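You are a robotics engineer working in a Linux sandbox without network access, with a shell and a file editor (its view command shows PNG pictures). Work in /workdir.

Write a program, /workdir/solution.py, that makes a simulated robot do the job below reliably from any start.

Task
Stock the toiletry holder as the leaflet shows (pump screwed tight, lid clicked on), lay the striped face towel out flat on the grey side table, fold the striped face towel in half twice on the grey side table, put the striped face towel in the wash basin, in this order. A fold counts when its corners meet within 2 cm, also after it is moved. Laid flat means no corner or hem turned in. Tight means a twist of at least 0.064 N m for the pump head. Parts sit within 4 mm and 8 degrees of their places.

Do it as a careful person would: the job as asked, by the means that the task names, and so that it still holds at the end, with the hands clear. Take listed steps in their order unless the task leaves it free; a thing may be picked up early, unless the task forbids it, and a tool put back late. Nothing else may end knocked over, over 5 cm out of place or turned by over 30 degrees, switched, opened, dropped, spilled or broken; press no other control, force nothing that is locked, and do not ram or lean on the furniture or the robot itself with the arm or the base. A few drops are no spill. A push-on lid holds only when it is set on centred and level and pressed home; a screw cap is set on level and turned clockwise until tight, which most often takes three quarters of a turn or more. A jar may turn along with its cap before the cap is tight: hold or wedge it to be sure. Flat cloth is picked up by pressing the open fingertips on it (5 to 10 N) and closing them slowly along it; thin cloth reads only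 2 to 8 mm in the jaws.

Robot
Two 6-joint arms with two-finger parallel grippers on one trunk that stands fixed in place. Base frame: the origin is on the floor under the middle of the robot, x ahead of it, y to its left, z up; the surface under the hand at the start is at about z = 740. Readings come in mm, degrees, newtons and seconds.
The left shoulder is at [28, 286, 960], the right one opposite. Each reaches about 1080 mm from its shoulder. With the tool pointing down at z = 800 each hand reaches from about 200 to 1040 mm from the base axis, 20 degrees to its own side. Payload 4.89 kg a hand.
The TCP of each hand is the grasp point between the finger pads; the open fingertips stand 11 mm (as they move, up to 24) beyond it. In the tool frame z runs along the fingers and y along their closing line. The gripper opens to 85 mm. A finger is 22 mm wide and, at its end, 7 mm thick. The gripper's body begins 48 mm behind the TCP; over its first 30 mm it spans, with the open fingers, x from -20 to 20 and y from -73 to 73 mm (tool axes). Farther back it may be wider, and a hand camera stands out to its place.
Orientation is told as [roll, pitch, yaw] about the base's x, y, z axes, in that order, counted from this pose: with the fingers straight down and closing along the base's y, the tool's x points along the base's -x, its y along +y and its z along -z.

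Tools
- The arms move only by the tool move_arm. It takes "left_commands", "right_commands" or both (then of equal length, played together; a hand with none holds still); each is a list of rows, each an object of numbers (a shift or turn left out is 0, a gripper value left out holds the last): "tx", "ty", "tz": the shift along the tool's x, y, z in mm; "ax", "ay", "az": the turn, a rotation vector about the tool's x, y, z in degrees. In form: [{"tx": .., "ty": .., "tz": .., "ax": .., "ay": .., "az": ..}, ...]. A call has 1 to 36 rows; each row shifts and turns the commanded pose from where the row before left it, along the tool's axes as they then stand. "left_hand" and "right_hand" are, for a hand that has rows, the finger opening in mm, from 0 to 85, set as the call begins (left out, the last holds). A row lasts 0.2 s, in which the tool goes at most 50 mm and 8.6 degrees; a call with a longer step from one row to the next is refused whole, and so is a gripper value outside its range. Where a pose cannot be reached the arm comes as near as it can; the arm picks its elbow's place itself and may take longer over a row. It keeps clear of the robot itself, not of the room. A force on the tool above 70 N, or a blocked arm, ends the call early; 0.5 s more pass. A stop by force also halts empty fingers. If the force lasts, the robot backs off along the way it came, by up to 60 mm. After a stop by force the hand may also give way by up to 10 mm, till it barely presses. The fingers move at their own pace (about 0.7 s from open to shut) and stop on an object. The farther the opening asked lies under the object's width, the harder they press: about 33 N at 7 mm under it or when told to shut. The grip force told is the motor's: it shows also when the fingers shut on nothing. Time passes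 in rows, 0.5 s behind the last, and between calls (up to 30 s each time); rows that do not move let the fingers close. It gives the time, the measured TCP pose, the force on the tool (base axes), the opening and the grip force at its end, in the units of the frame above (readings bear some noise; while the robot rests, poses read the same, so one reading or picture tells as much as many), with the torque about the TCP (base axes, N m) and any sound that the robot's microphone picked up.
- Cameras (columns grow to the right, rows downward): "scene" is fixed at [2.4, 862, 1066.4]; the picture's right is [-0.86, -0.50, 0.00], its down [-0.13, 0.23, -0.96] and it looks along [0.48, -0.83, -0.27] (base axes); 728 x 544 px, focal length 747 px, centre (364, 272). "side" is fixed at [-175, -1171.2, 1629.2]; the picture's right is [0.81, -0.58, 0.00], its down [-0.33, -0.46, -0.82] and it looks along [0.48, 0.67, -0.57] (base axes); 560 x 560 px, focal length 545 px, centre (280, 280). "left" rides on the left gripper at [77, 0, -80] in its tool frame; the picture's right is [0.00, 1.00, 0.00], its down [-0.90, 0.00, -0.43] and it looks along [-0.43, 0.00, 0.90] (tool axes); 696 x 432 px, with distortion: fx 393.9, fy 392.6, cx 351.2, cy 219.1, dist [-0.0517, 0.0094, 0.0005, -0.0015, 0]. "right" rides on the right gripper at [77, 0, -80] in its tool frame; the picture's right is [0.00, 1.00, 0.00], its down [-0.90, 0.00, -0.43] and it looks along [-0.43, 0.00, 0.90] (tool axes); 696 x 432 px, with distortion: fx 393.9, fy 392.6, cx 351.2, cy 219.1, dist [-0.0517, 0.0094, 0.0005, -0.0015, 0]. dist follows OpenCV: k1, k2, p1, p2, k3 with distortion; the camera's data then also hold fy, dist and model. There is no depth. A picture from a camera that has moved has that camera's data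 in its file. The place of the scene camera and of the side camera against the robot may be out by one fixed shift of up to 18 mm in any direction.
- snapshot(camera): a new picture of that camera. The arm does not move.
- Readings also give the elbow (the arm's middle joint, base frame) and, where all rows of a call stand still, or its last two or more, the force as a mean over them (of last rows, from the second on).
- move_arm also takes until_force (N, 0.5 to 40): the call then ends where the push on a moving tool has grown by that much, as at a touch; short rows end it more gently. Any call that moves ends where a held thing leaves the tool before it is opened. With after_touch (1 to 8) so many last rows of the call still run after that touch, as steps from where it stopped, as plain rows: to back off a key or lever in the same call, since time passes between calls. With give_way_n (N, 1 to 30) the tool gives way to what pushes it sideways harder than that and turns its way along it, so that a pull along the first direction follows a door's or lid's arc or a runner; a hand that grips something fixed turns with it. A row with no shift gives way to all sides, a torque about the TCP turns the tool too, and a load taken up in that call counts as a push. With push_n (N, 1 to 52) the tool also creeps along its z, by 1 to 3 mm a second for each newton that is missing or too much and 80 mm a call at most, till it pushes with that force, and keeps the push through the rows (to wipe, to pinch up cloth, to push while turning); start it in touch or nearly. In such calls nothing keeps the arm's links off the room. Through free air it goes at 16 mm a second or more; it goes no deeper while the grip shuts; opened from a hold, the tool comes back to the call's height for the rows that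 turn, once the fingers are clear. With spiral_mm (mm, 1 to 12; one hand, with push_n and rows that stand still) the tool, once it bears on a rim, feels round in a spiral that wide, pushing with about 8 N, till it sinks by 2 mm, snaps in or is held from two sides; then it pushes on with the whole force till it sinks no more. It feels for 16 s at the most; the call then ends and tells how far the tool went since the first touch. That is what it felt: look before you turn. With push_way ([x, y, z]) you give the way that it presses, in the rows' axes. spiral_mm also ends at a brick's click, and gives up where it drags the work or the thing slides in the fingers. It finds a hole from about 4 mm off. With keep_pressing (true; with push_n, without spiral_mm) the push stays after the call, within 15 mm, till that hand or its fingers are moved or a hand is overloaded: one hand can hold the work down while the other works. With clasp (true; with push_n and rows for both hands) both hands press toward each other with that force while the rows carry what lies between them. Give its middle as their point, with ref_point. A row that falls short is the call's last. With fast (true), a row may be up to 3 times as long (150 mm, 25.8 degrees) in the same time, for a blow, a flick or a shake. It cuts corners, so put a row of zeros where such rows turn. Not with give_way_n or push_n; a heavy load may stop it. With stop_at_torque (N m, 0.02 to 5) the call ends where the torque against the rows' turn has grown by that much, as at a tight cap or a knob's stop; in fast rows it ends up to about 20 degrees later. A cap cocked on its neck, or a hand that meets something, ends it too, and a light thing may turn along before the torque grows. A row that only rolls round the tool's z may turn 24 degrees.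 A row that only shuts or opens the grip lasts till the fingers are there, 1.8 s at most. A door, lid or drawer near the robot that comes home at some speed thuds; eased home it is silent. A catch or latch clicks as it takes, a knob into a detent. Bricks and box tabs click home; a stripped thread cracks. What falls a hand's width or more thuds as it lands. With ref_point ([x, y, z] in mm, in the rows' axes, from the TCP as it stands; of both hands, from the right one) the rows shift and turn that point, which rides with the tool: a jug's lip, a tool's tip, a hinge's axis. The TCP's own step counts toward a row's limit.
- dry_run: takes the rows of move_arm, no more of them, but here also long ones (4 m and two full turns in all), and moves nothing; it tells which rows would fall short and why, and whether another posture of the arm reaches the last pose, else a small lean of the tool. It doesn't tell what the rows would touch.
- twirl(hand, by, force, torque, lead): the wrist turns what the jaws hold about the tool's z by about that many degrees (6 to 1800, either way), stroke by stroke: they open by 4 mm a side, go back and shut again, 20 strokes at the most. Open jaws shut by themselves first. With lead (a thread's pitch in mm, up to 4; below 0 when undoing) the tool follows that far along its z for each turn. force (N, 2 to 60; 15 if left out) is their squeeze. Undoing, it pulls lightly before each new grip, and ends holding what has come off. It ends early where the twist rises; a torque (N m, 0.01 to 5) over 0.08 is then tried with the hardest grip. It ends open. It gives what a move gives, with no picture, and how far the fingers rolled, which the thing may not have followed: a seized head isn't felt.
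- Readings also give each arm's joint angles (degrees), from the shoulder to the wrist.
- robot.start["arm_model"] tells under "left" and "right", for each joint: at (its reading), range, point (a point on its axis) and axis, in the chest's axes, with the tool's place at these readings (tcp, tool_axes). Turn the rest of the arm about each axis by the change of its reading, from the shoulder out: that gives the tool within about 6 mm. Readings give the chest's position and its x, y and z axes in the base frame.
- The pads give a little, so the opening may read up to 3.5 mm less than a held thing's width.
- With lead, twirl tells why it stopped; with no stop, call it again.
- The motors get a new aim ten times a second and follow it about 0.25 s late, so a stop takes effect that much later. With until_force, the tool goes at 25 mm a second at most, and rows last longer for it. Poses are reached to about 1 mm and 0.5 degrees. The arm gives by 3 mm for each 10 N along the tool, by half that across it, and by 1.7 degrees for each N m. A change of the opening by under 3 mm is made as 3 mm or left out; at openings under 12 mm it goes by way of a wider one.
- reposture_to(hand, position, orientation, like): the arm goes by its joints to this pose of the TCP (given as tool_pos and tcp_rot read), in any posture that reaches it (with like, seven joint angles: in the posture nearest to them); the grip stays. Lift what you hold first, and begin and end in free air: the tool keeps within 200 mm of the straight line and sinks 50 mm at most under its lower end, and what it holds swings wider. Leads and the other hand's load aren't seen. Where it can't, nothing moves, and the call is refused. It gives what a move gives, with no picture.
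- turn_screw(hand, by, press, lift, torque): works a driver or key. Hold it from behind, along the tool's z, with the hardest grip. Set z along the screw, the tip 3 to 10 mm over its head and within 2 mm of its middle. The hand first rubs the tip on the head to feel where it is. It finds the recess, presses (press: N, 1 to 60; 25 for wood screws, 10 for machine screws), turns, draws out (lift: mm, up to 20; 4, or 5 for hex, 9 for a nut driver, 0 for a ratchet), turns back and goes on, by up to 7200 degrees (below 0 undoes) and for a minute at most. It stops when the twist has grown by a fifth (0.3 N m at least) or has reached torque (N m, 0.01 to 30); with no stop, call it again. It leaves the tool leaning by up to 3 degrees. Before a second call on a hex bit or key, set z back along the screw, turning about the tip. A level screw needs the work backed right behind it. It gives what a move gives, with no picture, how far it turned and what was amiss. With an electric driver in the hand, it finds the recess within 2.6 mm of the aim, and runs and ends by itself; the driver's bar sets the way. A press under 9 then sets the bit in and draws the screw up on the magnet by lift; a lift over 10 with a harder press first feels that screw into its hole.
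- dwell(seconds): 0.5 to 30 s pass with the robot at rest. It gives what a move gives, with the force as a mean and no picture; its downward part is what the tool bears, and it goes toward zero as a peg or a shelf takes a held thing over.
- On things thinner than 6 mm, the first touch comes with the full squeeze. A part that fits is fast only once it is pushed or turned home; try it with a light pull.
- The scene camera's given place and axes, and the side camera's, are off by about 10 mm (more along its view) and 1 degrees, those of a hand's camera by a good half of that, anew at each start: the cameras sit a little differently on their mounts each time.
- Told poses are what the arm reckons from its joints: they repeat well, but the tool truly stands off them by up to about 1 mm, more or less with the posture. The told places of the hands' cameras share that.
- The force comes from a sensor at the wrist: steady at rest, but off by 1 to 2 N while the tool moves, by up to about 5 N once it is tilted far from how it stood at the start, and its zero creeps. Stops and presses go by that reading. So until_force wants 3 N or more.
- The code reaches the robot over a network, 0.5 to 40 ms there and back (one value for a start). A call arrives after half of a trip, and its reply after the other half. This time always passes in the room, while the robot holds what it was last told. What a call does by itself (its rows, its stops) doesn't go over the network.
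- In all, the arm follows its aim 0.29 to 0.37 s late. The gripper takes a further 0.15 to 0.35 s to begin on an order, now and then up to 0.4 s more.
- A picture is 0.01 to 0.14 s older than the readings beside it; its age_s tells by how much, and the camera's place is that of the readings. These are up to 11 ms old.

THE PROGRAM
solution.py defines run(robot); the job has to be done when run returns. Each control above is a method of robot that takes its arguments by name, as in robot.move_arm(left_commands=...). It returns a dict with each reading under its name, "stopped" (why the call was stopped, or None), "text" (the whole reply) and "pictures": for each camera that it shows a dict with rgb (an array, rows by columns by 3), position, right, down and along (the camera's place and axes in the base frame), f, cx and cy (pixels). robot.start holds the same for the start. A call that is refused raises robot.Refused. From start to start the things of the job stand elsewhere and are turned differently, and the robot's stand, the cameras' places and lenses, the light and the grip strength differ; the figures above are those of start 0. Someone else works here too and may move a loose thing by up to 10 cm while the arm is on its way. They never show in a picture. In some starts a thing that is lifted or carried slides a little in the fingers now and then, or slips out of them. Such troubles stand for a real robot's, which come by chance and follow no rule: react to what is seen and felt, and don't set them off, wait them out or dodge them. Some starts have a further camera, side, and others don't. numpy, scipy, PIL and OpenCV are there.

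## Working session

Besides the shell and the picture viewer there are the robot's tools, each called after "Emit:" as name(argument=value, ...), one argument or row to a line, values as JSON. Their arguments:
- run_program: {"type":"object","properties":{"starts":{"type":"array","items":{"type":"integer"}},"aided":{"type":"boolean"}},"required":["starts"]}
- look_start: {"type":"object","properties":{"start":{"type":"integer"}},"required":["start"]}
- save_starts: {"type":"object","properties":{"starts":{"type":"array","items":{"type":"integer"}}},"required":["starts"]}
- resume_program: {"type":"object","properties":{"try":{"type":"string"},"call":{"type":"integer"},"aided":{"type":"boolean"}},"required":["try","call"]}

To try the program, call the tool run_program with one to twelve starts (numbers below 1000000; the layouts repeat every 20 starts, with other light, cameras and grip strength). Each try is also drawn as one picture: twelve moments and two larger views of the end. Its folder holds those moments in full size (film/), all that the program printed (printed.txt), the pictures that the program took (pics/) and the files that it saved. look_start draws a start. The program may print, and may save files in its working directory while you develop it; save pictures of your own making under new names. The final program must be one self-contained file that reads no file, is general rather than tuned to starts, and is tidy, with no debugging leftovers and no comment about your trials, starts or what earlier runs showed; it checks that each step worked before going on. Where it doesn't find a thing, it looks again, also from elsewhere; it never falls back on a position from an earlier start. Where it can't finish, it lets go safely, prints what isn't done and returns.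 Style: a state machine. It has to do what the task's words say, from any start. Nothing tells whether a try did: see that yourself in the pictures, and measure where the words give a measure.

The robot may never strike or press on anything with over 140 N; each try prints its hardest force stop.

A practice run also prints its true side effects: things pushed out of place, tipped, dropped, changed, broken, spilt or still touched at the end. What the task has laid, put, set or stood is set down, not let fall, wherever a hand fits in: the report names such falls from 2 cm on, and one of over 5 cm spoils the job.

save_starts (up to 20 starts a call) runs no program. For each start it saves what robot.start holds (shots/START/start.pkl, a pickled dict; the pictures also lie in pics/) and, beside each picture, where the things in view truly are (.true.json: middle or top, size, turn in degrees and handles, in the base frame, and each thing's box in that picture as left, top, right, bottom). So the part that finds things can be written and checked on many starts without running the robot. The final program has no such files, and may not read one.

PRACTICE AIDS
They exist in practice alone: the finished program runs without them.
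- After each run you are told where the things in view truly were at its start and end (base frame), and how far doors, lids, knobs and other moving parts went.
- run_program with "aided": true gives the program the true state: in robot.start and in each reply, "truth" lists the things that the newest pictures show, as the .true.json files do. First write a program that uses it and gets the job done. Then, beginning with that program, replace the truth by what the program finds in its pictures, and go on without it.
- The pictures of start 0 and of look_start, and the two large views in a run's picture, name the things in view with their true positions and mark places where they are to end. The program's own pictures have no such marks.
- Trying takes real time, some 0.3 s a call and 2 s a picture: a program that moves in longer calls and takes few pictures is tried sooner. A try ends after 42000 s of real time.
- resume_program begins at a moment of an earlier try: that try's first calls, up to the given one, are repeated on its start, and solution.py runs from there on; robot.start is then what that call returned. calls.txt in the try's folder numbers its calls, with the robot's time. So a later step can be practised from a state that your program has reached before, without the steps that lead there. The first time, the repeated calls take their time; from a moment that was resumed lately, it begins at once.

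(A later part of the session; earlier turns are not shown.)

Emit:
run_program(
  starts=[40,44,46,50,53,54,58,59,51,41,55,43],
  aided=true,
)

```text
start 40: the program ran to its end; ended at 1330 s after 801 calls; force stops 0; side effects: none; picture: runs/027_start40/film.png
truly, at the start (base frame, mm): toiletry holder middle [591.0, 197.0, 763.0], turned 98.0 degrees; body wash bottle middle [424.0, 360.0, 786.0], turned 135.0 degrees; soap dish middle [434.0, 147.0, 755.0], turned -93.0 degrees; guest soap middle [347.0, 311.0, 757.0], turned -93.0 degrees; sipping beaker middle [315.0, 124.0, 781.0], turned 3.0 degrees; pump head middle [396.0, 232.0, 764.0], turned 104.0 degrees; spout lid middle [338.0, 231.0, 761.0], turned -93.0 degrees; striped face towel middle [502.0, -110.0, 763.0], its own corners [[585.0, -27.0, 743.0], [505.0, -152.0, 742.0], [535.0, -220.0, 743.0], [437.0, 30.0, 746.0]], 28% lying open; grey side table top [610.0, -120.0, 740.0], turned -90.0 degrees; basin top [445.0, -445.0, 744.0], turned -93.0 degrees; pump stand middle [438.0, 232.0, 771.0], turned -93.0 degrees; toiletry board middle [458.0, 225.0, 743.0], turned -93.0 degrees; wash basin middle [445.0, -445.0, 765.0], turned -93.0 degrees; green school t-shirt middle [778.0, 244.0, 772.0], its own corners (two of the hem, then the upper outer ends) [[699.0, 240.0, 741.0], [771.0, 248.0, 741.0], [827.0, 146.0, 741.0], [723.0, 321.0, 741.0]], the middle of its top edge [862.0, 221.0, 745.0], 20% lying open; bed bath leaflet middle [828.0, -127.0, 873.0], turned -94.0 degrees
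truly, at the end (base frame, mm): toiletry holder middle [593.0, 197.0, 763.0], turned 98.0 degrees; body wash bottle middle [605.0, 118.0, 796.0], turned 97.0 degrees; soap dish middle [594.0, 192.0, 764.0], turned -82.0 degrees; guest soap middle [596.0, 194.0, 778.0], turned -82.0 degrees; sipping beaker middle [583.0, 270.0, 790.0], turned -22.0 degrees; pump head middle [605.0, 122.0, 826.0], turned 175.0 degrees; spout lid middle [583.0, 270.0, 832.0], turned -80.0 degrees; striped face towel middle [451.0, -434.0, 756.0], its own corners [[537.0, -366.0, 747.0], [542.0, -360.0, 761.0], [546.0, -367.0, 757.0], [543.0, -369.0, 752.0]], 27% lying open; grey side table top [610.0, -120.0, 740.0], turned -90.0 degrees; basin top [444.0, -444.0, 744.0], turned -90.0 degrees; wash basin middle [444.0, -444.0, 765.0], turned -90.0 degrees; pump stand middle [438.0, 233.0, 771.0], turned -93.0 degrees; toiletry board middle [458.0, 226.0, 743.0], turned -93.0 degrees
spread: the fingers did not catch the cloth
The job is done.

start 44: the program ran to its end; ended at 549 s after 343 calls; force stops 0; side effects: none; picture: runs/027_start44/film.png
truly, at the start (base frame, mm): toiletry holder middle [652.0, 243.0, 763.0], turned 85.0 degrees; body wash bottle middle [565.0, 426.0, 783.0], turned 87.0 degrees; soap dish middle [540.0, 195.0, 755.0], turned -90.0 degrees; guest soap middle [461.0, 386.0, 757.0], turned 12.0 degrees; sipping beaker middle [438.0, 190.0, 781.0], turned -90.0 degrees; pump head middle [517.0, 294.0, 764.0], turned -123.0 degrees; spout lid middle [421.0, 293.0, 761.0], turned 155.0 degrees; striped face towel middle [600.0, -91.0, 764.0], its own corners [[670.0, 15.0, 743.0], [599.0, -142.0, 742.0], [642.0, -201.0,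 743.0], [509.0, 37.0, 746.0]], 28% lying open; grey side table top [710.0, -70.0, 740.0], turned -90.0 degrees; basin top [639.0, -430.0, 744.0], turned -85.0 degrees; pump stand middle [540.0, 281.0, 771.0], turned -90.0 degrees; toiletry board middle [560.0, 275.0, 743.0], turned -90.0 degrees; wash basin middle [639.0, -430.0, 765.0], turned -85.0 degrees; green school t-shirt middle [878.0, 294.0, 772.0], its own corners (two of the hem, then the upper outer ends) [[799.0, 290.0, 741.0], [871.0, 298.0, 741.0], [927.0, 196.0, 741.0], [823.0, 371.0, 741.0]], the middle of its top edge [962.0, 271.0, 745.0], 20% lying open; bed bath leaflet middle [909.0, -73.0, 873.0], turned -88.0 degrees
truly, at the end (base frame, mm): toiletry holder middle [653.0, 242.0, 764.0], turned 85.0 degrees; body wash bottle middle [648.0, 162.0, 795.0], turned -7.0 degrees; soap dish middle [653.0, 238.0, 764.0], turned -95.0 degrees; guest soap middle [654.0, 238.0, 778.0], turned -95.0 degrees; sipping beaker middle [661.0, 315.0, 791.0], turned -131.0 degrees; pump head middle [650.0, 165.0, 825.0], turned 178.0 degrees; spout lid middle [662.0, 314.0, 833.0], turned 166.0 degrees; striped face towel middle [649.0, -417.0, 756.0], its own corners [[755.0, -355.0, 757.0], [744.0, -353.0, 762.0], [737.0, -349.0, 767.0], [744.0, -353.0, 750.0]], 26% lying open; grey side table top [710.0, -70.0, 740.0], turned -90.0 degrees; basin top [644.0, -430.0, 744.0], turned -90.0 degrees; wash basin middle [644.0, -430.0, 765.0], turned -90.0 degrees; pump stand middle [540.0, 281.0, 771.0], turned -90.0 degrees; toiletry board middle [560.0, 275.0, 743.0], turned -90.0 degrees
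take: the hand was stopped: stopped in row 4 (left hand): the held thing left the tool; the commanded pose is now the measured one
The job is done.

start 46: the program ran to its end; ended at 1440 s after 887 calls; force stops 0; side effects: none; picture: runs/027_start46/film.png
truly, at the start (base frame, mm): toiletry holder middle [610.0, 375.0, 763.0], turned -90.0 degrees; body wash bottle middle [490.0, 455.0, 787.0], turned -90.0 degrees; soap dish middle [490.0, 295.0, 755.0], turned -90.0 degrees; guest soap middle [395.0, 455.0, 757.0], turned -90.0 degrees; sipping beaker middle [388.0, 290.0, 781.0], turned -90.0 degrees; pump head middle [438.0, 391.0, 758.0], turned -67.0 degrees; spout lid middle [347.0, 369.0, 761.0], turned -123.0 degrees; striped face towel middle [536.0, 31.0, 765.0], its own corners [[600.0, 140.0, 743.0], [533.0, -19.0, 742.0], [579.0, -79.0, 743.0], [452.0, 164.0, 746.0]], 28% lying open; grey side table top [660.0, 30.0, 740.0], turned -90.0 degrees; basin top [508.0, -313.0, 744.0], turned -90.0 degrees; green school t-shirt middle [828.0, 394.0, 772.0], its own corners (two of the hem, then the upper outer ends) [[749.0, 390.0, 741.0], [821.0, 398.0, 741.0], [877.0, 296.0, 741.0], [773.0, 471.0, 741.0]], the middle of its top edge [912.0, 371.0, 745.0], 20% lying open; pump stand middle [490.0, 381.0, 771.0], turned -90.0 degrees; toiletry board middle [510.0, 375.0, 743.0], turned -90.0 degrees; bed bath leaflet middle [862.0, 46.0, 873.0], turned -82.0 degrees; wash basin middle [508.0, -313.0, 765.0], turned -90.0 degrees
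truly, at the end (base frame, mm): toiletry holder middle [610.0, 375.0, 763.0], turned -91.0 degrees; body wash bottle middle [611.0, 455.0, 796.0], turned 177.0 degrees; soap dish middle [610.0, 381.0, 764.0], turned 89.0 degrees; guest soap middle [610.0, 381.0, 778.0], turned -91.0 degrees; sipping beaker middle [610.0, 301.0, 790.0], turned -150.0 degrees; pump head middle [610.0, 459.0, 826.0], turned -167.0 degrees; spout lid middle [610.0, 301.0, 832.0], turned -145.0 degrees; striped face towel middle [522.0, 34.0, 746.0], its own corners [[632.0, -172.0, 743.0], [526.0, 230.0, 744.0], [459.0, 135.0, 743.0], [397.0, -164.0, 743.0]], 72% lying open; grey side table top [660.0, 30.0, 740.0], turned -90.0 degrees; basin top [506.0, -314.0, 744.0], turned -90.0 degrees; pump stand middle [490.0, 381.0, 771.0], turned -90.0 degrees; toiletry board middle [510.0, 375.0, 743.0], turned -90.0 degrees; wash basin middle [506.0, -314.0, 765.0], turned -90.0 degrees
truly, parts that move: art kit box left back ear turns from 90 (shut) to 0 (open) degrees: 0 at the start, 0 to 0 on the way, 0 at the end; art kit box left lid wing turns from 90 (shut) to 0 (open) degrees: 0 at the start, 0 to 0 on the way, 0 at the end; art kit box left side turns from 90 (shut) to 0 (open) degrees: 0 at the start, 0 to 0 on the way, 0 at the end
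spread: the towel is not where it was
Not done: the towel is not laid out flat; the towel is not folded once; the towel is not folded twice; the towel is not put in the basin.

start 50: the program ran to its end; ended at 1326 s after 819 calls; force stops 0; side effects: none; picture: runs/027_start50/film.png
truly, at the start (base frame, mm): toiletry holder middle [621.0, 374.0, 763.0], turned -91.0 degrees; body wash bottle middle [503.0, 456.0, 787.0], turned -91.0 degrees; soap dish middle [500.0, 296.0, 755.0], turned -91.0 degrees; guest soap middle [379.0, 482.0, 757.0], turned -31.0 degrees; sipping beaker middle [398.0, 293.0, 781.0], turned -91.0 degrees; pump head middle [496.0, 382.0, 785.0], turned -91.0 degrees; spout lid middle [401.0, 377.0, 761.0], turned -91.0 degrees; striped face towel middle [572.0, 49.0, 765.0], its own corners [[649.0, 150.0, 743.0], [577.0, 1.0, 742.0], [601.0, -61.0, 743.0], [505.0, 197.0, 746.0]], 28% lying open; grey side table top [660.0, 30.0, 740.0], turned -90.0 degrees; basin top [553.0, -306.0, 744.0], turned -95.0 degrees; pump stand middle [501.0, 382.0, 771.0], turned -91.0 degrees; toiletry board middle [521.0, 376.0, 743.0], turned -91.0 degrees; wash basin middle [553.0, -306.0, 765.0], turned -95.0 degrees; bed bath leaflet middle [855.0, 39.0, 873.0], turned -96.0 degrees; green school t-shirt middle [828.0, 394.0, 772.0], its own corners (two of the hem, then the upper outer ends) [[749.0, 390.0, 741.0], [821.0, 398.0, 741.0], [877.0, 296.0, 741.0], [773.0, 471.0, 741.0]], the middle of its top edge [912.0, 371.0, 745.0], 20% lying open; spiral notebook middle [845.0, 700.0, 783.0], turned -180.0 degrees
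truly, at the end (base frame, mm): toiletry holder middle [622.0, 374.0, 763.0], turned -91.0 degrees; body wash bottle middle [623.0, 454.0, 796.0], turned -93.0 degrees; soap dish middle [622.0, 379.0, 764.0], turned -91.0 degrees; guest soap middle [622.0, 381.0, 781.0], turned -91.0 degrees; sipping beaker middle [620.0, 301.0, 790.0], turned -140.0 degrees; pump head middle [619.0, 453.0, 826.0], turned -84.0 degrees; spout lid middle [620.0, 301.0, 832.0], turned -105.0 degrees; striped face towel middle [519.0, 23.0, 744.0], its own corners [[608.0, 239.0, 748.0], [677.0, -169.0, 752.0], [402.0, -175.0, 746.0], [349.0, 182.0, 750.0]], 93% lying open; grey side table top [660.0, 30.0, 740.0], turned -90.0 degrees; basin top [547.0, -305.0, 744.0], turned -90.0 degrees; pump stand middle [502.0, 382.0, 771.0], turned -91.0 degrees; toiletry board middle [522.0, 376.0, 743.0], turned -91.0 degrees; wash basin middle [547.0, -305.0, 765.0], turned -90.0 degrees
take: the fingers did not close on the dish as planned
spread: the fingers did not catch the cloth
spread: the towel is not where it was
spread: the towel is not where it was
spread: the towel is not where it was
spread: the towel is not where it was
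spread: the towel is not where it was
spread: the towel is not where it was
spread: the towel is not where it was
spread: the towel is not where it was
Not done: the towel is not laid out flat; the towel is not folded once; the towel is not folded twice; the towel is not put in the basin.

start 53: the program ran to its end; ended at 3036 s after 1854 calls; force stops 0; side effects: none; picture: runs/027_start53/film.png
truly, at the start (base frame, mm): toiletry holder middle [560.0, 325.0, 763.0], turned -90.0 degrees; body wash bottle middle [471.0, 473.0, 785.0], turned 151.0 degrees; soap dish middle [440.0, 245.0, 755.0], turned -90.0 degrees; guest soap middle [349.0, 443.0, 757.0], turned 76.0 degrees; sipping beaker middle [329.0, 221.0, 781.0], turned 31.0 degrees; pump head middle [409.0, 298.0, 758.0], turned -103.0 degrees; spout lid middle [340.0, 324.0, 761.0], turned -90.0 degrees; striped face towel middle [473.0, -53.0, 764.0], its own corners [[536.0, 54.0, 743.0], [471.0, -98.0, 742.0], [516.0, -160.0, 743.0], [382.0, 72.0, 746.0]], 28% lying open; grey side table top [610.0, -20.0, 740.0], turned -90.0 degrees; basin top [516.0, -360.0, 744.0], turned -100.0 degrees; green school t-shirt middle [778.0, 344.0, 772.0], its own corners (two of the hem, then the upper outer ends) [[699.0, 340.0, 741.0], [771.0, 348.0, 741.0], [827.0, 246.0, 741.0], [723.0, 421.0, 741.0]], the middle of its top edge [862.0, 321.0, 745.0], 20% lying open; spiral notebook middle [795.0, 650.0, 783.0], turned -180.0 degrees; pump stand middle [440.0, 331.0, 771.0], turned -90.0 degrees; bed bath leaflet middle [813.0, -27.0, 873.0], turned -87.0 degrees; toiletry board middle [460.0, 325.0, 743.0], turned -90.0 degrees; wash basin middle [516.0, -360.0, 765.0], turned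 -100.0 degrees
truly, at the end (base frame, mm): toiletry holder middle [578.0, 325.0, 763.0], turned -90.0 degrees; body wash bottle middle [578.0, 406.0, 796.0], turned 178.0 degrees; soap dish middle [578.0, 330.0, 764.0], turned -90.0 degrees; guest soap middle [579.0, 331.0, 778.0], turned 90.0 degrees; sipping beaker middle [577.0, 251.0, 790.0], turned -3.0 degrees; pump head middle [576.0, 409.0, 826.0], turned -162.0 degrees; spout lid middle [577.0, 251.0, 832.0], turned -82.0 degrees; striped face towel middle [473.0, -53.0, 764.0], its own corners [[536.0, 54.0, 743.0], [471.0, -98.0, 742.0], [516.0, -160.0, 743.0], [382.0, 72.0, 746.0]], 28% lying open; grey side table top [610.0, -20.0, 740.0], turned -90.0 degrees; basin top [516.0, -360.0, 744.0], turned -100.0 degrees; pump stand middle [455.0, 328.0, 771.0], turned -89.0 degrees; toiletry board middle [475.0, 322.0, 743.0], turned -89.0 degrees; wash basin middle [516.0, -360.0, 765.0], turned -100.0 degrees
press: the hand was stopped: stopped in row 4 (left hand): the held thing left the tool; the commanded pose is now the measured one
press: the hand was stopped: stopped in row 4 (left hand): the held thing left the tool; the commanded pose is now the measured one
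take: the lid is not where it was
press: the hand was stopped: stopped in row 4 (left hand): the held thing left the tool; the commanded pose is now the measured one
press: the hand was stopped: stopped in row 4 (left hand): the held thing left the tool; the commanded pose is now the measured one
bring: the lid met something above its seat
take: the lid is not where it was
press: the hand was stopped: stopped in row 4 (left hand): the held thing left the tool; the commanded pose is now the measured one
press: the lid is not where it was
press: the hand was stopped: stopped in row 4 (left hand): the held thing left the tool; the commanded pose is now the measured one
press: the lid is not where it was
press: the hand was stopped: stopped in row 3 (left hand): the held thing left the tool; the commanded pose is now the measured one
Not done: the lid is not fastened; the towel is not laid out flat; the towel is not folded once; the towel is not folded twice; the towel is not put in the basin.

start 54: the program ran to its end; ended at 981 s after 657 calls; force stops 0; side effects: none; picture: runs/027_start54/film.png
truly, at the start (base frame, mm): toiletry holder middle [683.0, 307.0, 762.0], turned 74.0 degrees; body wash bottle middle [575.0, 476.0, 787.0], turned 5.0 degrees; soap dish middle [523.0, 303.0, 755.0], turned 11.0 degrees; guest soap middle [458.0, 478.0, 757.0], turned -93.0 degrees; sipping beaker middle [417.0, 265.0, 781.0], turned -90.0 degrees; pump head middle [564.0, 443.0, 767.0], turned 73.0 degrees; spout lid middle [416.0, 384.0, 761.0], turned 121.0 degrees; striped face towel middle [595.0, 9.0, 765.0], its own corners [[658.0, 120.0, 743.0], [591.0, -39.0, 742.0], [633.0, -103.0, 743.0], [502.0, 137.0, 746.0]], 28% lying open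; grey side table top [710.0, 30.0, 740.0], turned -90.0 degrees; basin top [571.0, -324.0, 744.0], turned -93.0 degrees; pump stand middle [540.0, 381.0, 771.0], turned -90.0 degrees; toiletry board middle [560.0, 375.0, 743.0], turned -90.0 degrees; wash basin middle [571.0, -324.0, 765.0], turned -93.0 degrees; green school t-shirt middle [878.0, 394.0, 772.0], its own corners (two of the hem, then the upper outer ends) [[799.0, 390.0, 741.0], [871.0, 398.0, 741.0], [927.0, 296.0, 741.0], [823.0, 471.0, 741.0]], the middle of its top edge [962.0, 371.0, 745.0], 20% lying open; bed bath leaflet middle [919.0, 28.0, 873.0], turned -89.0 degrees
truly, at the end (base frame, mm): toiletry holder middle [692.0, 305.0, 762.0], turned 67.0 degrees; body wash bottle middle [661.0, 230.0, 793.0], turned -25.0 degrees; soap dish middle [671.0, 296.0, 768.0], turned -93.0 degrees; guest soap middle [459.0, 478.0, 757.0], turned -93.0 degrees; sipping beaker middle [427.0, 262.0, 781.0], turned -91.0 degrees; pump head middle [662.0, 226.0, 823.0], turned 9.0 degrees; spout lid middle [417.0, 384.0, 761.0], turned 121.0 degrees; striped face towel middle [595.0, 9.0, 765.0], its own corners [[658.0, 120.0, 743.0], [591.0, -39.0, 742.0], [633.0, -103.0, 743.0], [502.0, 136.0, 746.0]], 28% lying open; grey side table top [710.0, 30.0, 740.0], turned -90.0 degrees; basin top [571.0, -324.0, 744.0], turned -93.0 degrees; pump stand middle [541.0, 381.0, 771.0], turned -90.0 degrees; toiletry board middle [561.0, 375.0, 743.0], turned -90.0 degrees; wash basin middle [571.0, -324.0, 765.0], turned -93.0 degrees
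truly, parts that move: art kit box left side turns from 90 (shut) to 0 (open) degrees: 0 at the start, 0 to 0 on the way, 0 at the end; art kit box left lid wing turns from 90 (shut) to 0 (open) degrees: 0 at the start, 0 to 0 on the way, 0 at the end; art kit box left back ear turns from 90 (shut) to 0 (open) degrees: 0 at the start, 0 to 0 on the way, 0 at the end
bring: the pump met something above its seat
seat: the pump does not go into its seat
seat: the pump does not go into its seat
bring: the hand was stopped: stopped in row 17 (left hand): the held thing left the tool; the commanded pose is now the measured one
survey: not found: dish
take: the fingers did not close on the dish as planned
take: there is no way to take the dish
take: there is no way to take the dish
take: there is no way to take the dish
take: the fingers did not close on the dish as planned
take: there is no way to take the dish
survey: not found: dish
take: there is no way to take the dish
take: there is no way to take the dish
take: there is no way to take the dish
take: there is no way to take the dish
take: there is no way to take the dish
take: there is no way to take the dish
take: the dish is not where it was
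Not done: the dish is not in its place; the soap is not in its place; the beaker is not in its place; the lid is not in its place; the lid is not fastened; the towel is not laid out flat; the towel is not folded once; the towel is not folded twice; the towel is not put in the basin.

start 58: the program ran to its end; ended at 579 s after 362 calls; force stops 0; side effects: none; picture: runs/027_start58/film.png
truly, at the start (base frame, mm): toiletry holder middle [522.0, 301.0, 763.0], turned 93.0 degrees; body wash bottle middle [375.0, 364.0, 787.0], turned 100.0 degrees; soap dish middle [390.0, 195.0, 755.0], turned -90.0 degrees; guest soap middle [242.0, 393.0, 755.0], turned 176.0 degrees; sipping beaker middle [257.0, 175.0, 781.0], turned -40.0 degrees; pump head middle [437.0, 276.0, 758.0], turned -35.0 degrees; spout lid middle [262.0, 273.0, 761.0], turned 89.0 degrees; striped face towel middle [471.0, -70.0, 765.0], its own corners [[541.0, 36.0, 743.0], [467.0, -121.0, 742.0], [503.0, -185.0, 743.0], [387.0, 59.0, 746.0]], 28% lying open; grey side table top [560.0, -70.0, 740.0], turned -90.0 degrees; basin top [426.0, -418.0, 744.0], turned -98.0 degrees; green school t-shirt middle [728.0, 294.0, 772.0], its own corners (two of the hem, then the upper outer ends) [[649.0, 290.0, 741.0], [721.0, 298.0, 741.0], [777.0, 196.0, 741.0], [673.0, 371.0, 741.0]], the middle of its top edge [812.0, 271.0, 745.0], 20% lying open; bed bath leaflet middle [749.0, -47.0, 873.0], turned -86.0 degrees; pump stand middle [390.0, 281.0, 771.0], turned -90.0 degrees; toiletry board middle [410.0, 275.0, 743.0], turned -90.0 degrees; wash basin middle [426.0, -418.0, 765.0], turned -98.0 degrees; spiral notebook middle [745.0, 600.0, 783.0], turned -180.0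 degrees
truly, at the end (base frame, mm): toiletry holder middle [523.0, 303.0, 763.0], turned 94.0 degrees; body wash bottle middle [528.0, 223.0, 796.0], turned 92.0 degrees; soap dish middle [524.0, 298.0, 764.0], turned -87.0 degrees; guest soap middle [524.0, 298.0, 778.0], turned -87.0 degrees; sipping beaker middle [519.0, 378.0, 790.0], turned -53.0 degrees; pump head middle [528.0, 227.0, 826.0], turned -177.0 degrees; spout lid middle [519.0, 378.0, 832.0], turned 104.0 degrees; striped face towel middle [424.0, -445.0, 756.0], its own corners [[318.0, -494.0, 752.0], [316.0, -495.0, 758.0], [320.0, -497.0, 764.0], [327.0, -495.0, 747.0]], 26% lying open; grey side table top [560.0, -70.0, 740.0], turned -90.0 degrees; basin top [420.0, -418.0, 744.0], turned -90.0 degrees; wash basin middle [420.0, -418.0, 765.0], turned -90.0 degrees; pump stand middle [391.0, 282.0, 771.0], turned -90.0 degrees; toiletry board middle [411.0, 276.0, 743.0], turned -90.0 degrees; green school t-shirt middle [728.0, 294.0, 772.0], its own corners (two of the hem, then the upper outer ends) [[649.0, 290.0, 741.0], [721.0, 298.0, 741.0], [777.0, 196.0, 741.0], [673.0, 371.0, 741.0]], the middle of its top edge [812.0, 271.0, 745.0], 20% lying open
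truly, parts that move: art kit box front wall turns from 90 (shut) to 0 (open) degrees: -0 at the start, -0 to -0 on the way, -0 at the end; art kit box back wall turns from 90 (shut) to 0 (open) degrees: -0 at the start, -0 to -0 on the way, -0 at the end
spread: the fingers did not catch the cloth
The job is done.

start 59: the program ran to its end; ended at 565 s after 347 calls; force stops 0; side effects: none; picture: runs/027_start59/film.png
truly, at the start (base frame, mm): toiletry holder middle [649.0, 343.0, 762.0], turned -102.0 degrees; body wash bottle middle [472.0, 477.0, 787.0], turned -179.0 degrees; soap dish middle [490.0, 295.0, 755.0], turned -90.0 degrees; guest soap middle [354.0, 478.0, 757.0], turned 36.0 degrees; sipping beaker middle [388.0, 290.0, 781.0], turned -90.0 degrees; pump head middle [519.0, 426.0, 759.0], turned -65.0 degrees; spout lid middle [347.0, 369.0, 761.0], turned -113.0 degrees; striped face towel middle [567.0, 33.0, 765.0], its own corners [[646.0, 128.0, 743.0], [561.0, -15.0, 742.0], [598.0, -85.0, 743.0], [484.0, 165.0, 746.0]], 28% lying open; grey side table top [660.0, 30.0, 740.0], turned -90.0 degrees; basin top [533.0, -311.0, 744.0], turned -101.0 degrees; pump stand middle [490.0, 381.0, 771.0], turned -90.0 degrees; toiletry board middle [510.0, 375.0, 743.0], turned -90.0 degrees; bed bath leaflet middle [856.0, 21.0, 873.0], turned -94.0 degrees; wash basin middle [533.0, -311.0, 765.0], turned -101.0 degrees; green school t-shirt middle [828.0, 394.0, 772.0], its own corners (two of the hem, then the upper outer ends) [[749.0, 390.0, 741.0], [821.0, 398.0, 741.0], [877.0, 296.0, 741.0], [773.0, 471.0, 741.0]], the middle of its top edge [912.0, 371.0, 745.0], 20% lying open
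truly, at the end (base frame, mm): toiletry holder middle [648.0, 343.0, 762.0], turned -104.0 degrees; body wash bottle middle [668.0, 421.0, 795.0], turned 164.0 degrees; soap dish middle [649.0, 349.0, 763.0], turned 76.0 degrees; guest soap middle [650.0, 349.0, 777.0], turned 77.0 degrees; sipping beaker middle [633.0, 271.0, 789.0], turned -148.0 degrees; pump head middle [669.0, 424.0, 825.0], turned -166.0 degrees; spout lid middle [635.0, 271.0, 830.0], turned -128.0 degrees; striped face towel middle [533.0, -303.0, 757.0], its own corners [[621.0, -238.0, 755.0], [626.0, -235.0, 761.0], [624.0, -231.0, 768.0], [625.0, -236.0, 750.0]], 26% lying open; grey side table top [660.0, 30.0, 740.0], turned -90.0 degrees; basin top [524.0, -311.0, 744.0], turned -90.0 degrees; wash basin middle [524.0, -311.0, 765.0], turned -90.0 degrees; pump stand middle [490.0, 381.0, 771.0], turned -90.0 degrees; toiletry board middle [510.0, 375.0, 743.0], turned -90.0 degrees
The job is done.

start 51: the program ran to its end; ended at 565 s after 362 calls; force stops 0; side effects: none; picture: runs/027_start51/film.png
truly, at the start (base frame, mm): toiletry holder middle [539.0, 253.0, 762.0], turned 76.0 degrees; body wash bottle middle [426.0, 420.0, 787.0], turned 72.0 degrees; soap dish middle [386.0, 249.0, 755.0], turned -92.0 degrees; guest soap middle [266.0, 419.0, 757.0], turned 142.0 degrees; sipping beaker middle [534.0, 433.0, 781.0], turned 37.0 degrees; pump head middle [417.0, 313.0, 758.0], turned -48.0 degrees; spout lid middle [318.0, 324.0, 761.0], turned 167.0 degrees; striped face towel middle [466.0, -34.0, 765.0], its own corners [[530.0, 79.0, 743.0], [462.0, -80.0, 742.0], [507.0, -146.0, 743.0], [373.0, 92.0, 746.0]], 28% lying open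; grey side table top [560.0, -20.0, 740.0], turned -90.0 degrees; basin top [405.0, -347.0, 744.0], turned -91.0 degrees; pump stand middle [388.0, 335.0, 771.0], turned -92.0 degrees; toiletry board middle [408.0, 328.0, 743.0], turned -92.0 degrees; bed bath leaflet middle [773.0, -10.0, 873.0], turned -93.0 degrees; green school t-shirt middle [728.0, 344.0, 772.0], its own corners (two of the hem, then the upper outer ends) [[649.0, 340.0, 741.0], [721.0, 348.0, 741.0], [777.0, 246.0, 741.0], [673.0, 421.0, 741.0]], the middle of its top edge [812.0, 321.0, 745.0], 20% lying open; wash basin middle [405.0, -347.0, 765.0], turned -91.0 degrees
truly, at the end (base frame, mm): toiletry holder middle [540.0, 252.0, 761.0], turned 77.0 degrees; body wash bottle middle [521.0, 173.0, 793.0], turned -15.0 degrees; soap dish middle [539.0, 247.0, 762.0], turned -104.0 degrees; guest soap middle [540.0, 247.0, 776.0], turned -104.0 degrees; sipping beaker middle [557.0, 323.0, 790.0], turned 28.0 degrees; pump head middle [522.0, 176.0, 823.0], turned 166.0 degrees; spout lid middle [557.0, 323.0, 831.0], turned 166.0 degrees; striped face towel middle [408.0, -336.0, 757.0], its own corners [[501.0, -276.0, 755.0], [507.0, -277.0, 762.0], [499.0, -270.0, 766.0], [508.0, -276.0, 749.0]], 26% lying open; grey side table top [560.0, -20.0, 740.0], turned -90.0 degrees; basin top [403.0, -347.0, 744.0], turned -90.0 degrees; wash basin middle [403.0, -347.0, 765.0], turned -90.0 degrees; pump stand middle [388.0, 335.0, 771.0], turned -92.0 degrees; toiletry board middle [408.0, 328.0, 743.0], turned -92.0 degrees; green school t-shirt middle [728.0, 344.0, 772.0], its own corners (two of the hem, then the upper outer ends) [[649.0, 340.0, 741.0], [721.0, 348.0, 741.0], [777.0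, 246.0, 741.0], [673.0, 421.0, 741.0]], the middle of its top edge [812.0, 321.0, 745.0], 20% lying open
take: the dish is not where it was
The job is done.

start 41: the program ran to its end; ended at 743 s after 478 calls; force stops 0; side effects: none; picture: runs/027_start41/film.png
truly, at the start (base frame, mm): toiletry holder middle [510.0, 225.0, 763.0], turned -90.0 degrees; body wash bottle middle [370.0, 323.0, 787.0], turned 42.0 degrees; soap dish middle [390.0, 145.0, 755.0], turned -90.0 degrees; guest soap middle [287.0, 339.0, 757.0], turned -54.0 degrees; sipping beaker middle [260.0, 106.0, 781.0], turned 82.0 degrees; pump head middle [415.0, 254.0, 764.0], turned 8.0 degrees; spout lid middle [290.0, 224.0, 761.0], turned -90.0 degrees; striped face towel middle [466.0, -134.0, 765.0], its own corners [[530.0, -21.0, 743.0], [462.0, -180.0, 742.0], [507.0, -246.0, 743.0], [373.0, -8.0, 746.0]], 28% lying open; grey side table top [560.0, -120.0, 740.0], turned -90.0 degrees; basin top [471.0, -450.0, 744.0], turned -84.0 degrees; pump stand middle [390.0, 231.0, 771.0], turned -90.0 degrees; toiletry board middle [410.0, 225.0, 743.0], turned -90.0 degrees; wash basin middle [471.0, -450.0, 765.0], turned -84.0 degrees; green school t-shirt middle [728.0, 244.0, 772.0], its own corners (two of the hem, then the upper outer ends) [[649.0, 240.0, 741.0], [721.0, 248.0, 741.0], [777.0, 146.0, 741.0], [673.0, 321.0, 741.0]], the middle of its top edge [812.0, 221.0, 745.0], 20% lying open; bed bath leaflet middle [784.0, -131.0, 873.0], turned -87.0 degrees
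truly, at the end (base frame, mm): toiletry holder middle [511.0, 225.0, 763.0], turned -90.0 degrees; body wash bottle middle [511.0, 305.0, 796.0], turned -2.0 degrees; soap dish middle [511.0, 230.0, 764.0], turned -90.0 degrees; guest soap middle [512.0, 230.0, 778.0], turned 91.0 degrees; sipping beaker middle [511.0, 151.0, 790.0], turned 54.0 degrees; pump head middle [514.0, 304.0, 826.0], turned 73.0 degrees; spout lid middle [511.0, 151.0, 832.0], turned -85.0 degrees; striped face towel middle [404.0, -79.0, 755.0], its own corners [[349.0, -142.0, 743.0], [343.0, -73.0, 743.0], [318.0, -54.0, 743.0], [336.0, -160.0, 743.0]], 30% lying open; grey side table top [560.0, -120.0, 740.0], turned -90.0 degrees; basin top [476.0, -451.0, 744.0], turned -90.0 degrees; pump stand middle [391.0, 231.0, 771.0], turned -91.0 degrees; wash basin middle [476.0, -451.0, 765.0], turned -90.0 degrees; toiletry board middle [410.0, 225.0, 743.0], turned -90.0 degrees; green school t-shirt middle [728.0, 244.0, 772.0], its own corners (two of the hem, then the upper outer ends) [[649.0, 240.0, 741.0], [721.0, 248.0, 741.0], [777.0, 146.0, 741.0], [673.0, 321.0, 741.0]], the middle of its top edge [812.0, 221.0, 745.0], 20% lying open
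take: the fingers met something on the way to the pump
spread: the towel is not where it was
spread: the towel is not where it was
spread: the towel is not where it was
spread: the towel is not where it was
spread: the towel is not where it was
spread: the towel is not where it was
spread: the towel is not where it was
spread: the towel is not where it was
spread: the towel is not where it was
spread: the towel is not where it was
spread: the towel is not where it was
spread: the towel is not where it was
spread: the towel is not where it was
Not done: the towel is not laid out flat; the towel is not folded once; the towel is not folded twice; the towel is not put in the basin.

start 55: the program ran to its end; ended at 549 s after 363 calls; force stops 0; side effects: none; picture: runs/027_start55/film.png
truly, at the start (base frame, mm): toiletry holder middle [601.0, 291.0, 763.0], turned -79.0 degrees; body wash bottle middle [487.0, 361.0, 787.0], turned -120.0 degrees; soap dish middle [440.0, 195.0, 755.0], turned -90.0 degrees; guest soap middle [307.0, 362.0, 757.0], turned -137.0 degrees; sipping beaker middle [338.0, 190.0, 781.0], turned -90.0 degrees; pump head middle [464.0, 296.0, 764.0], turned 125.0 degrees; spout lid middle [325.0, 271.0, 761.0], turned 46.0 degrees; striped face towel middle [474.0, -57.0, 764.0], its own corners [[549.0, 40.0, 743.0], [476.0, -102.0, 742.0], [510.0, -164.0, 747.0], [411.0, 80.0, 746.0]], 27% lying open; grey side table top [610.0, -70.0, 740.0], turned -90.0 degrees; basin top [528.0, -429.0, 744.0], turned -94.0 degrees; bed bath leaflet middle [810.0, -76.0, 873.0], turned -84.0 degrees; pump stand middle [440.0, 281.0, 771.0], turned -90.0 degrees; wash basin middle [528.0, -429.0, 765.0], turned -94.0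 degrees; toiletry board middle [460.0, 275.0, 743.0], turned -90.0 degrees; green school t-shirt middle [778.0, 294.0, 772.0], its own corners (two of the hem, then the upper outer ends) [[699.0, 290.0, 741.0], [771.0, 298.0, 741.0], [827.0, 196.0, 741.0], [723.0, 371.0, 741.0]], the middle of its top edge [862.0, 271.0, 745.0], 20% lying open; spiral notebook middle [795.0, 600.0, 783.0], turned -180.0 degrees
truly, at the end (base frame, mm): toiletry holder middle [595.0, 289.0, 763.0], turned -85.0 degrees; body wash bottle middle [589.0, 370.0, 796.0], turned -175.0 degrees; soap dish middle [595.0, 294.0, 764.0], turned 95.0 degrees; guest soap middle [595.0, 294.0, 778.0], turned -85.0 degrees; sipping beaker middle [601.0, 216.0, 790.0], turned -131.0 degrees; pump head middle [591.0, 367.0, 828.0], turned 43.0 degrees; spout lid middle [601.0, 216.0, 832.0], turned 42.0 degrees; striped face towel middle [542.0, -433.0, 756.0], its own corners [[635.0, -361.0, 753.0], [635.0, -368.0, 759.0], [626.0, -353.0, 752.0], [626.0, -362.0, 747.0]], 27% lying open; grey side table top [610.0, -70.0, 740.0], turned -90.0 degrees; basin top [524.0, -428.0, 744.0], turned -90.0 degrees; wash basin middle [524.0, -428.0, 765.0], turned -90.0 degrees; pump stand middle [440.0, 281.0, 771.0], turned -90.0 degrees; toiletry board middle [460.0, 275.0, 743.0], turned -90.0 degrees
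take: the fingers met something on the way to the pump
The job is done.

start 43: the program ran to its end; ended at 138 s after 115 calls; force stops 0; side effects: none; picture: runs/027_start43/film.png
truly, at the start (base frame, mm): toiletry holder middle [656.0, 205.0, 761.0], turned -93.0 degrees; body wash bottle middle [496.0, 388.0, 787.0], turned -75.0 degrees; soap dish middle [512.0, 211.0, 755.0], turned 76.0 degrees; guest soap middle [357.0, 162.0, 757.0], turned -19.0 degrees; sipping beaker middle [623.0, 374.0, 781.0], turned -122.0 degrees; pump head middle [520.0, 305.0, 758.0], turned -162.0 degrees; spout lid middle [354.0, 286.0, 761.0], turned 141.0 degrees; striped face towel middle [568.0, -63.0, 765.0], its own corners [[642.0, 39.0, 743.0], [569.0, -107.0, 742.0], [618.0, -165.0, 746.0], [507.0, 82.0, 746.0]], 28% lying open; grey side table top [660.0, -70.0, 740.0], turned -90.0 degrees; basin top [511.0, -422.0, 744.0], turned -89.0 degrees; pump stand middle [488.0, 289.0, 771.0], turned -91.0 degrees; toiletry board middle [508.0, 282.0, 743.0], turned -91.0 degrees; wash basin middle [511.0, -422.0, 765.0], turned -89.0 degrees; green school t-shirt middle [828.0, 294.0, 772.0], its own corners (two of the hem, then the upper outer ends) [[749.0, 290.0, 741.0], [821.0, 298.0, 741.0], [877.0, 196.0, 741.0], [773.0, 371.0, 741.0]], the middle of its top edge [912.0, 271.0, 745.0], 20% lying open; bed bath leaflet middle [861.0, -43.0, 873.0], turned -93.0 degrees
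truly, at the end (base frame, mm): toiletry holder middle [656.0, 205.0, 761.0], turned -93.0 degrees; body wash bottle middle [496.0, 388.0, 787.0], turned -75.0 degrees; soap dish middle [512.0, 211.0, 755.0], turned 76.0 degrees; guest soap middle [357.0, 162.0, 757.0], turned -19.0 degrees; sipping beaker middle [623.0, 374.0, 781.0], turned -122.0 degrees; pump head middle [520.0, 305.0, 758.0], turned -162.0 degrees; spout lid middle [354.0, 286.0, 761.0], turned 141.0 degrees; striped face towel middle [568.0, -63.0, 765.0], its own corners [[642.0, 39.0, 743.0], [569.0, -107.0, 742.0], [618.0, -165.0, 746.0], [507.0, 82.0, 746.0]], 28% lying open; grey side table top [660.0, -70.0, 740.0], turned -90.0 degrees; basin top [511.0, -422.0, 744.0], turned -89.0 degrees; pump stand middle [488.0, 289.0, 771.0], turned -91.0 degrees; toiletry board middle [508.0, 282.0, 743.0], turned -91.0 degrees; wash basin middle [511.0, -422.0, 765.0], turned -89.0 degrees
take: there is no way to take the bottle
take: there is no way to take the bottle
take: there is no way to take the bottle
take: there is no way to take the bottle
take: there is no way to take the bottle
take: there is no way to take the bottle
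take: there is no way to take the bottle
take: there is no way to take the bottle
take: there is no way to take the bottle
take: there is no way to take the bottle
take: there is no way to take the bottle
take: there is no way to take the bottle
take: there is no way to take the bottle
Not done: the bottle is not in its place; the pump is not in its place; the dish is not in its place; the soap is not in its place; the beaker is not in its place; the lid is not in its place; the pump is not fastened; the lid is not fastened; the towel is not laid out flat; the towel is not folded once; the towel is not folded twice; the towel is not put in the basin.
```

```bash
cd /workdir; ls; wc -l prog/*.py; ls runs | tail -20
```

```text
ba.json
ba.py
build.sh
dev_tail.py
devlib.py
dims.py
dims2.py
dv.py
ed.py
f2.py
f2h.py
lg.py
lib.py
ly.py
mont.py
notes.txt
nts.py
o1.txt
o2.txt
pics
prog
rectv.py
runs
sc.py
shots
solution.py
src
start0
sw.py
t1.py
t10.py
t11.py
t12.py
t13.py
t14.py
t15.py
t16.py
t17.py
t18.py
t19.py
t2.py
t20.py
t21.py
t22.py
t23.py
t3.py
t4.py
t5.py
t6.py
t7.py
t8.py
t9.py
t_cal.py
t_dry.py
t_find.py
t_hold.py
t_plan.py
t_table.py
tc.py
times.py
tl.py
tr.py
truth.py
v
x.py
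x023.py
x1.py
xs.py
xv.py
    84 prog/00_head.py
   142 prog/10_shapes.py
   169 prog/20_vision.py
   154 prog/25_parts.py
   133 prog/30_table.py
   120 prog/35_cloth.py
   161 prog/40_robot.py
   158 prog/50_plan.py
   158 prog/55_scene.py
   350 prog/60_stock.py
   493 prog/70_towel.py
    30 prog/80_run.py
  2152 total
026_start14
026_start15
026_start18
026_start2
026_start3
026_start4
026_start5
026_start7
027_start40
027_start41
027_start43
027_start44
027_start46
027_start50
027_start51
027_start53
027_start54
027_start55
027_start58
027_start59
```

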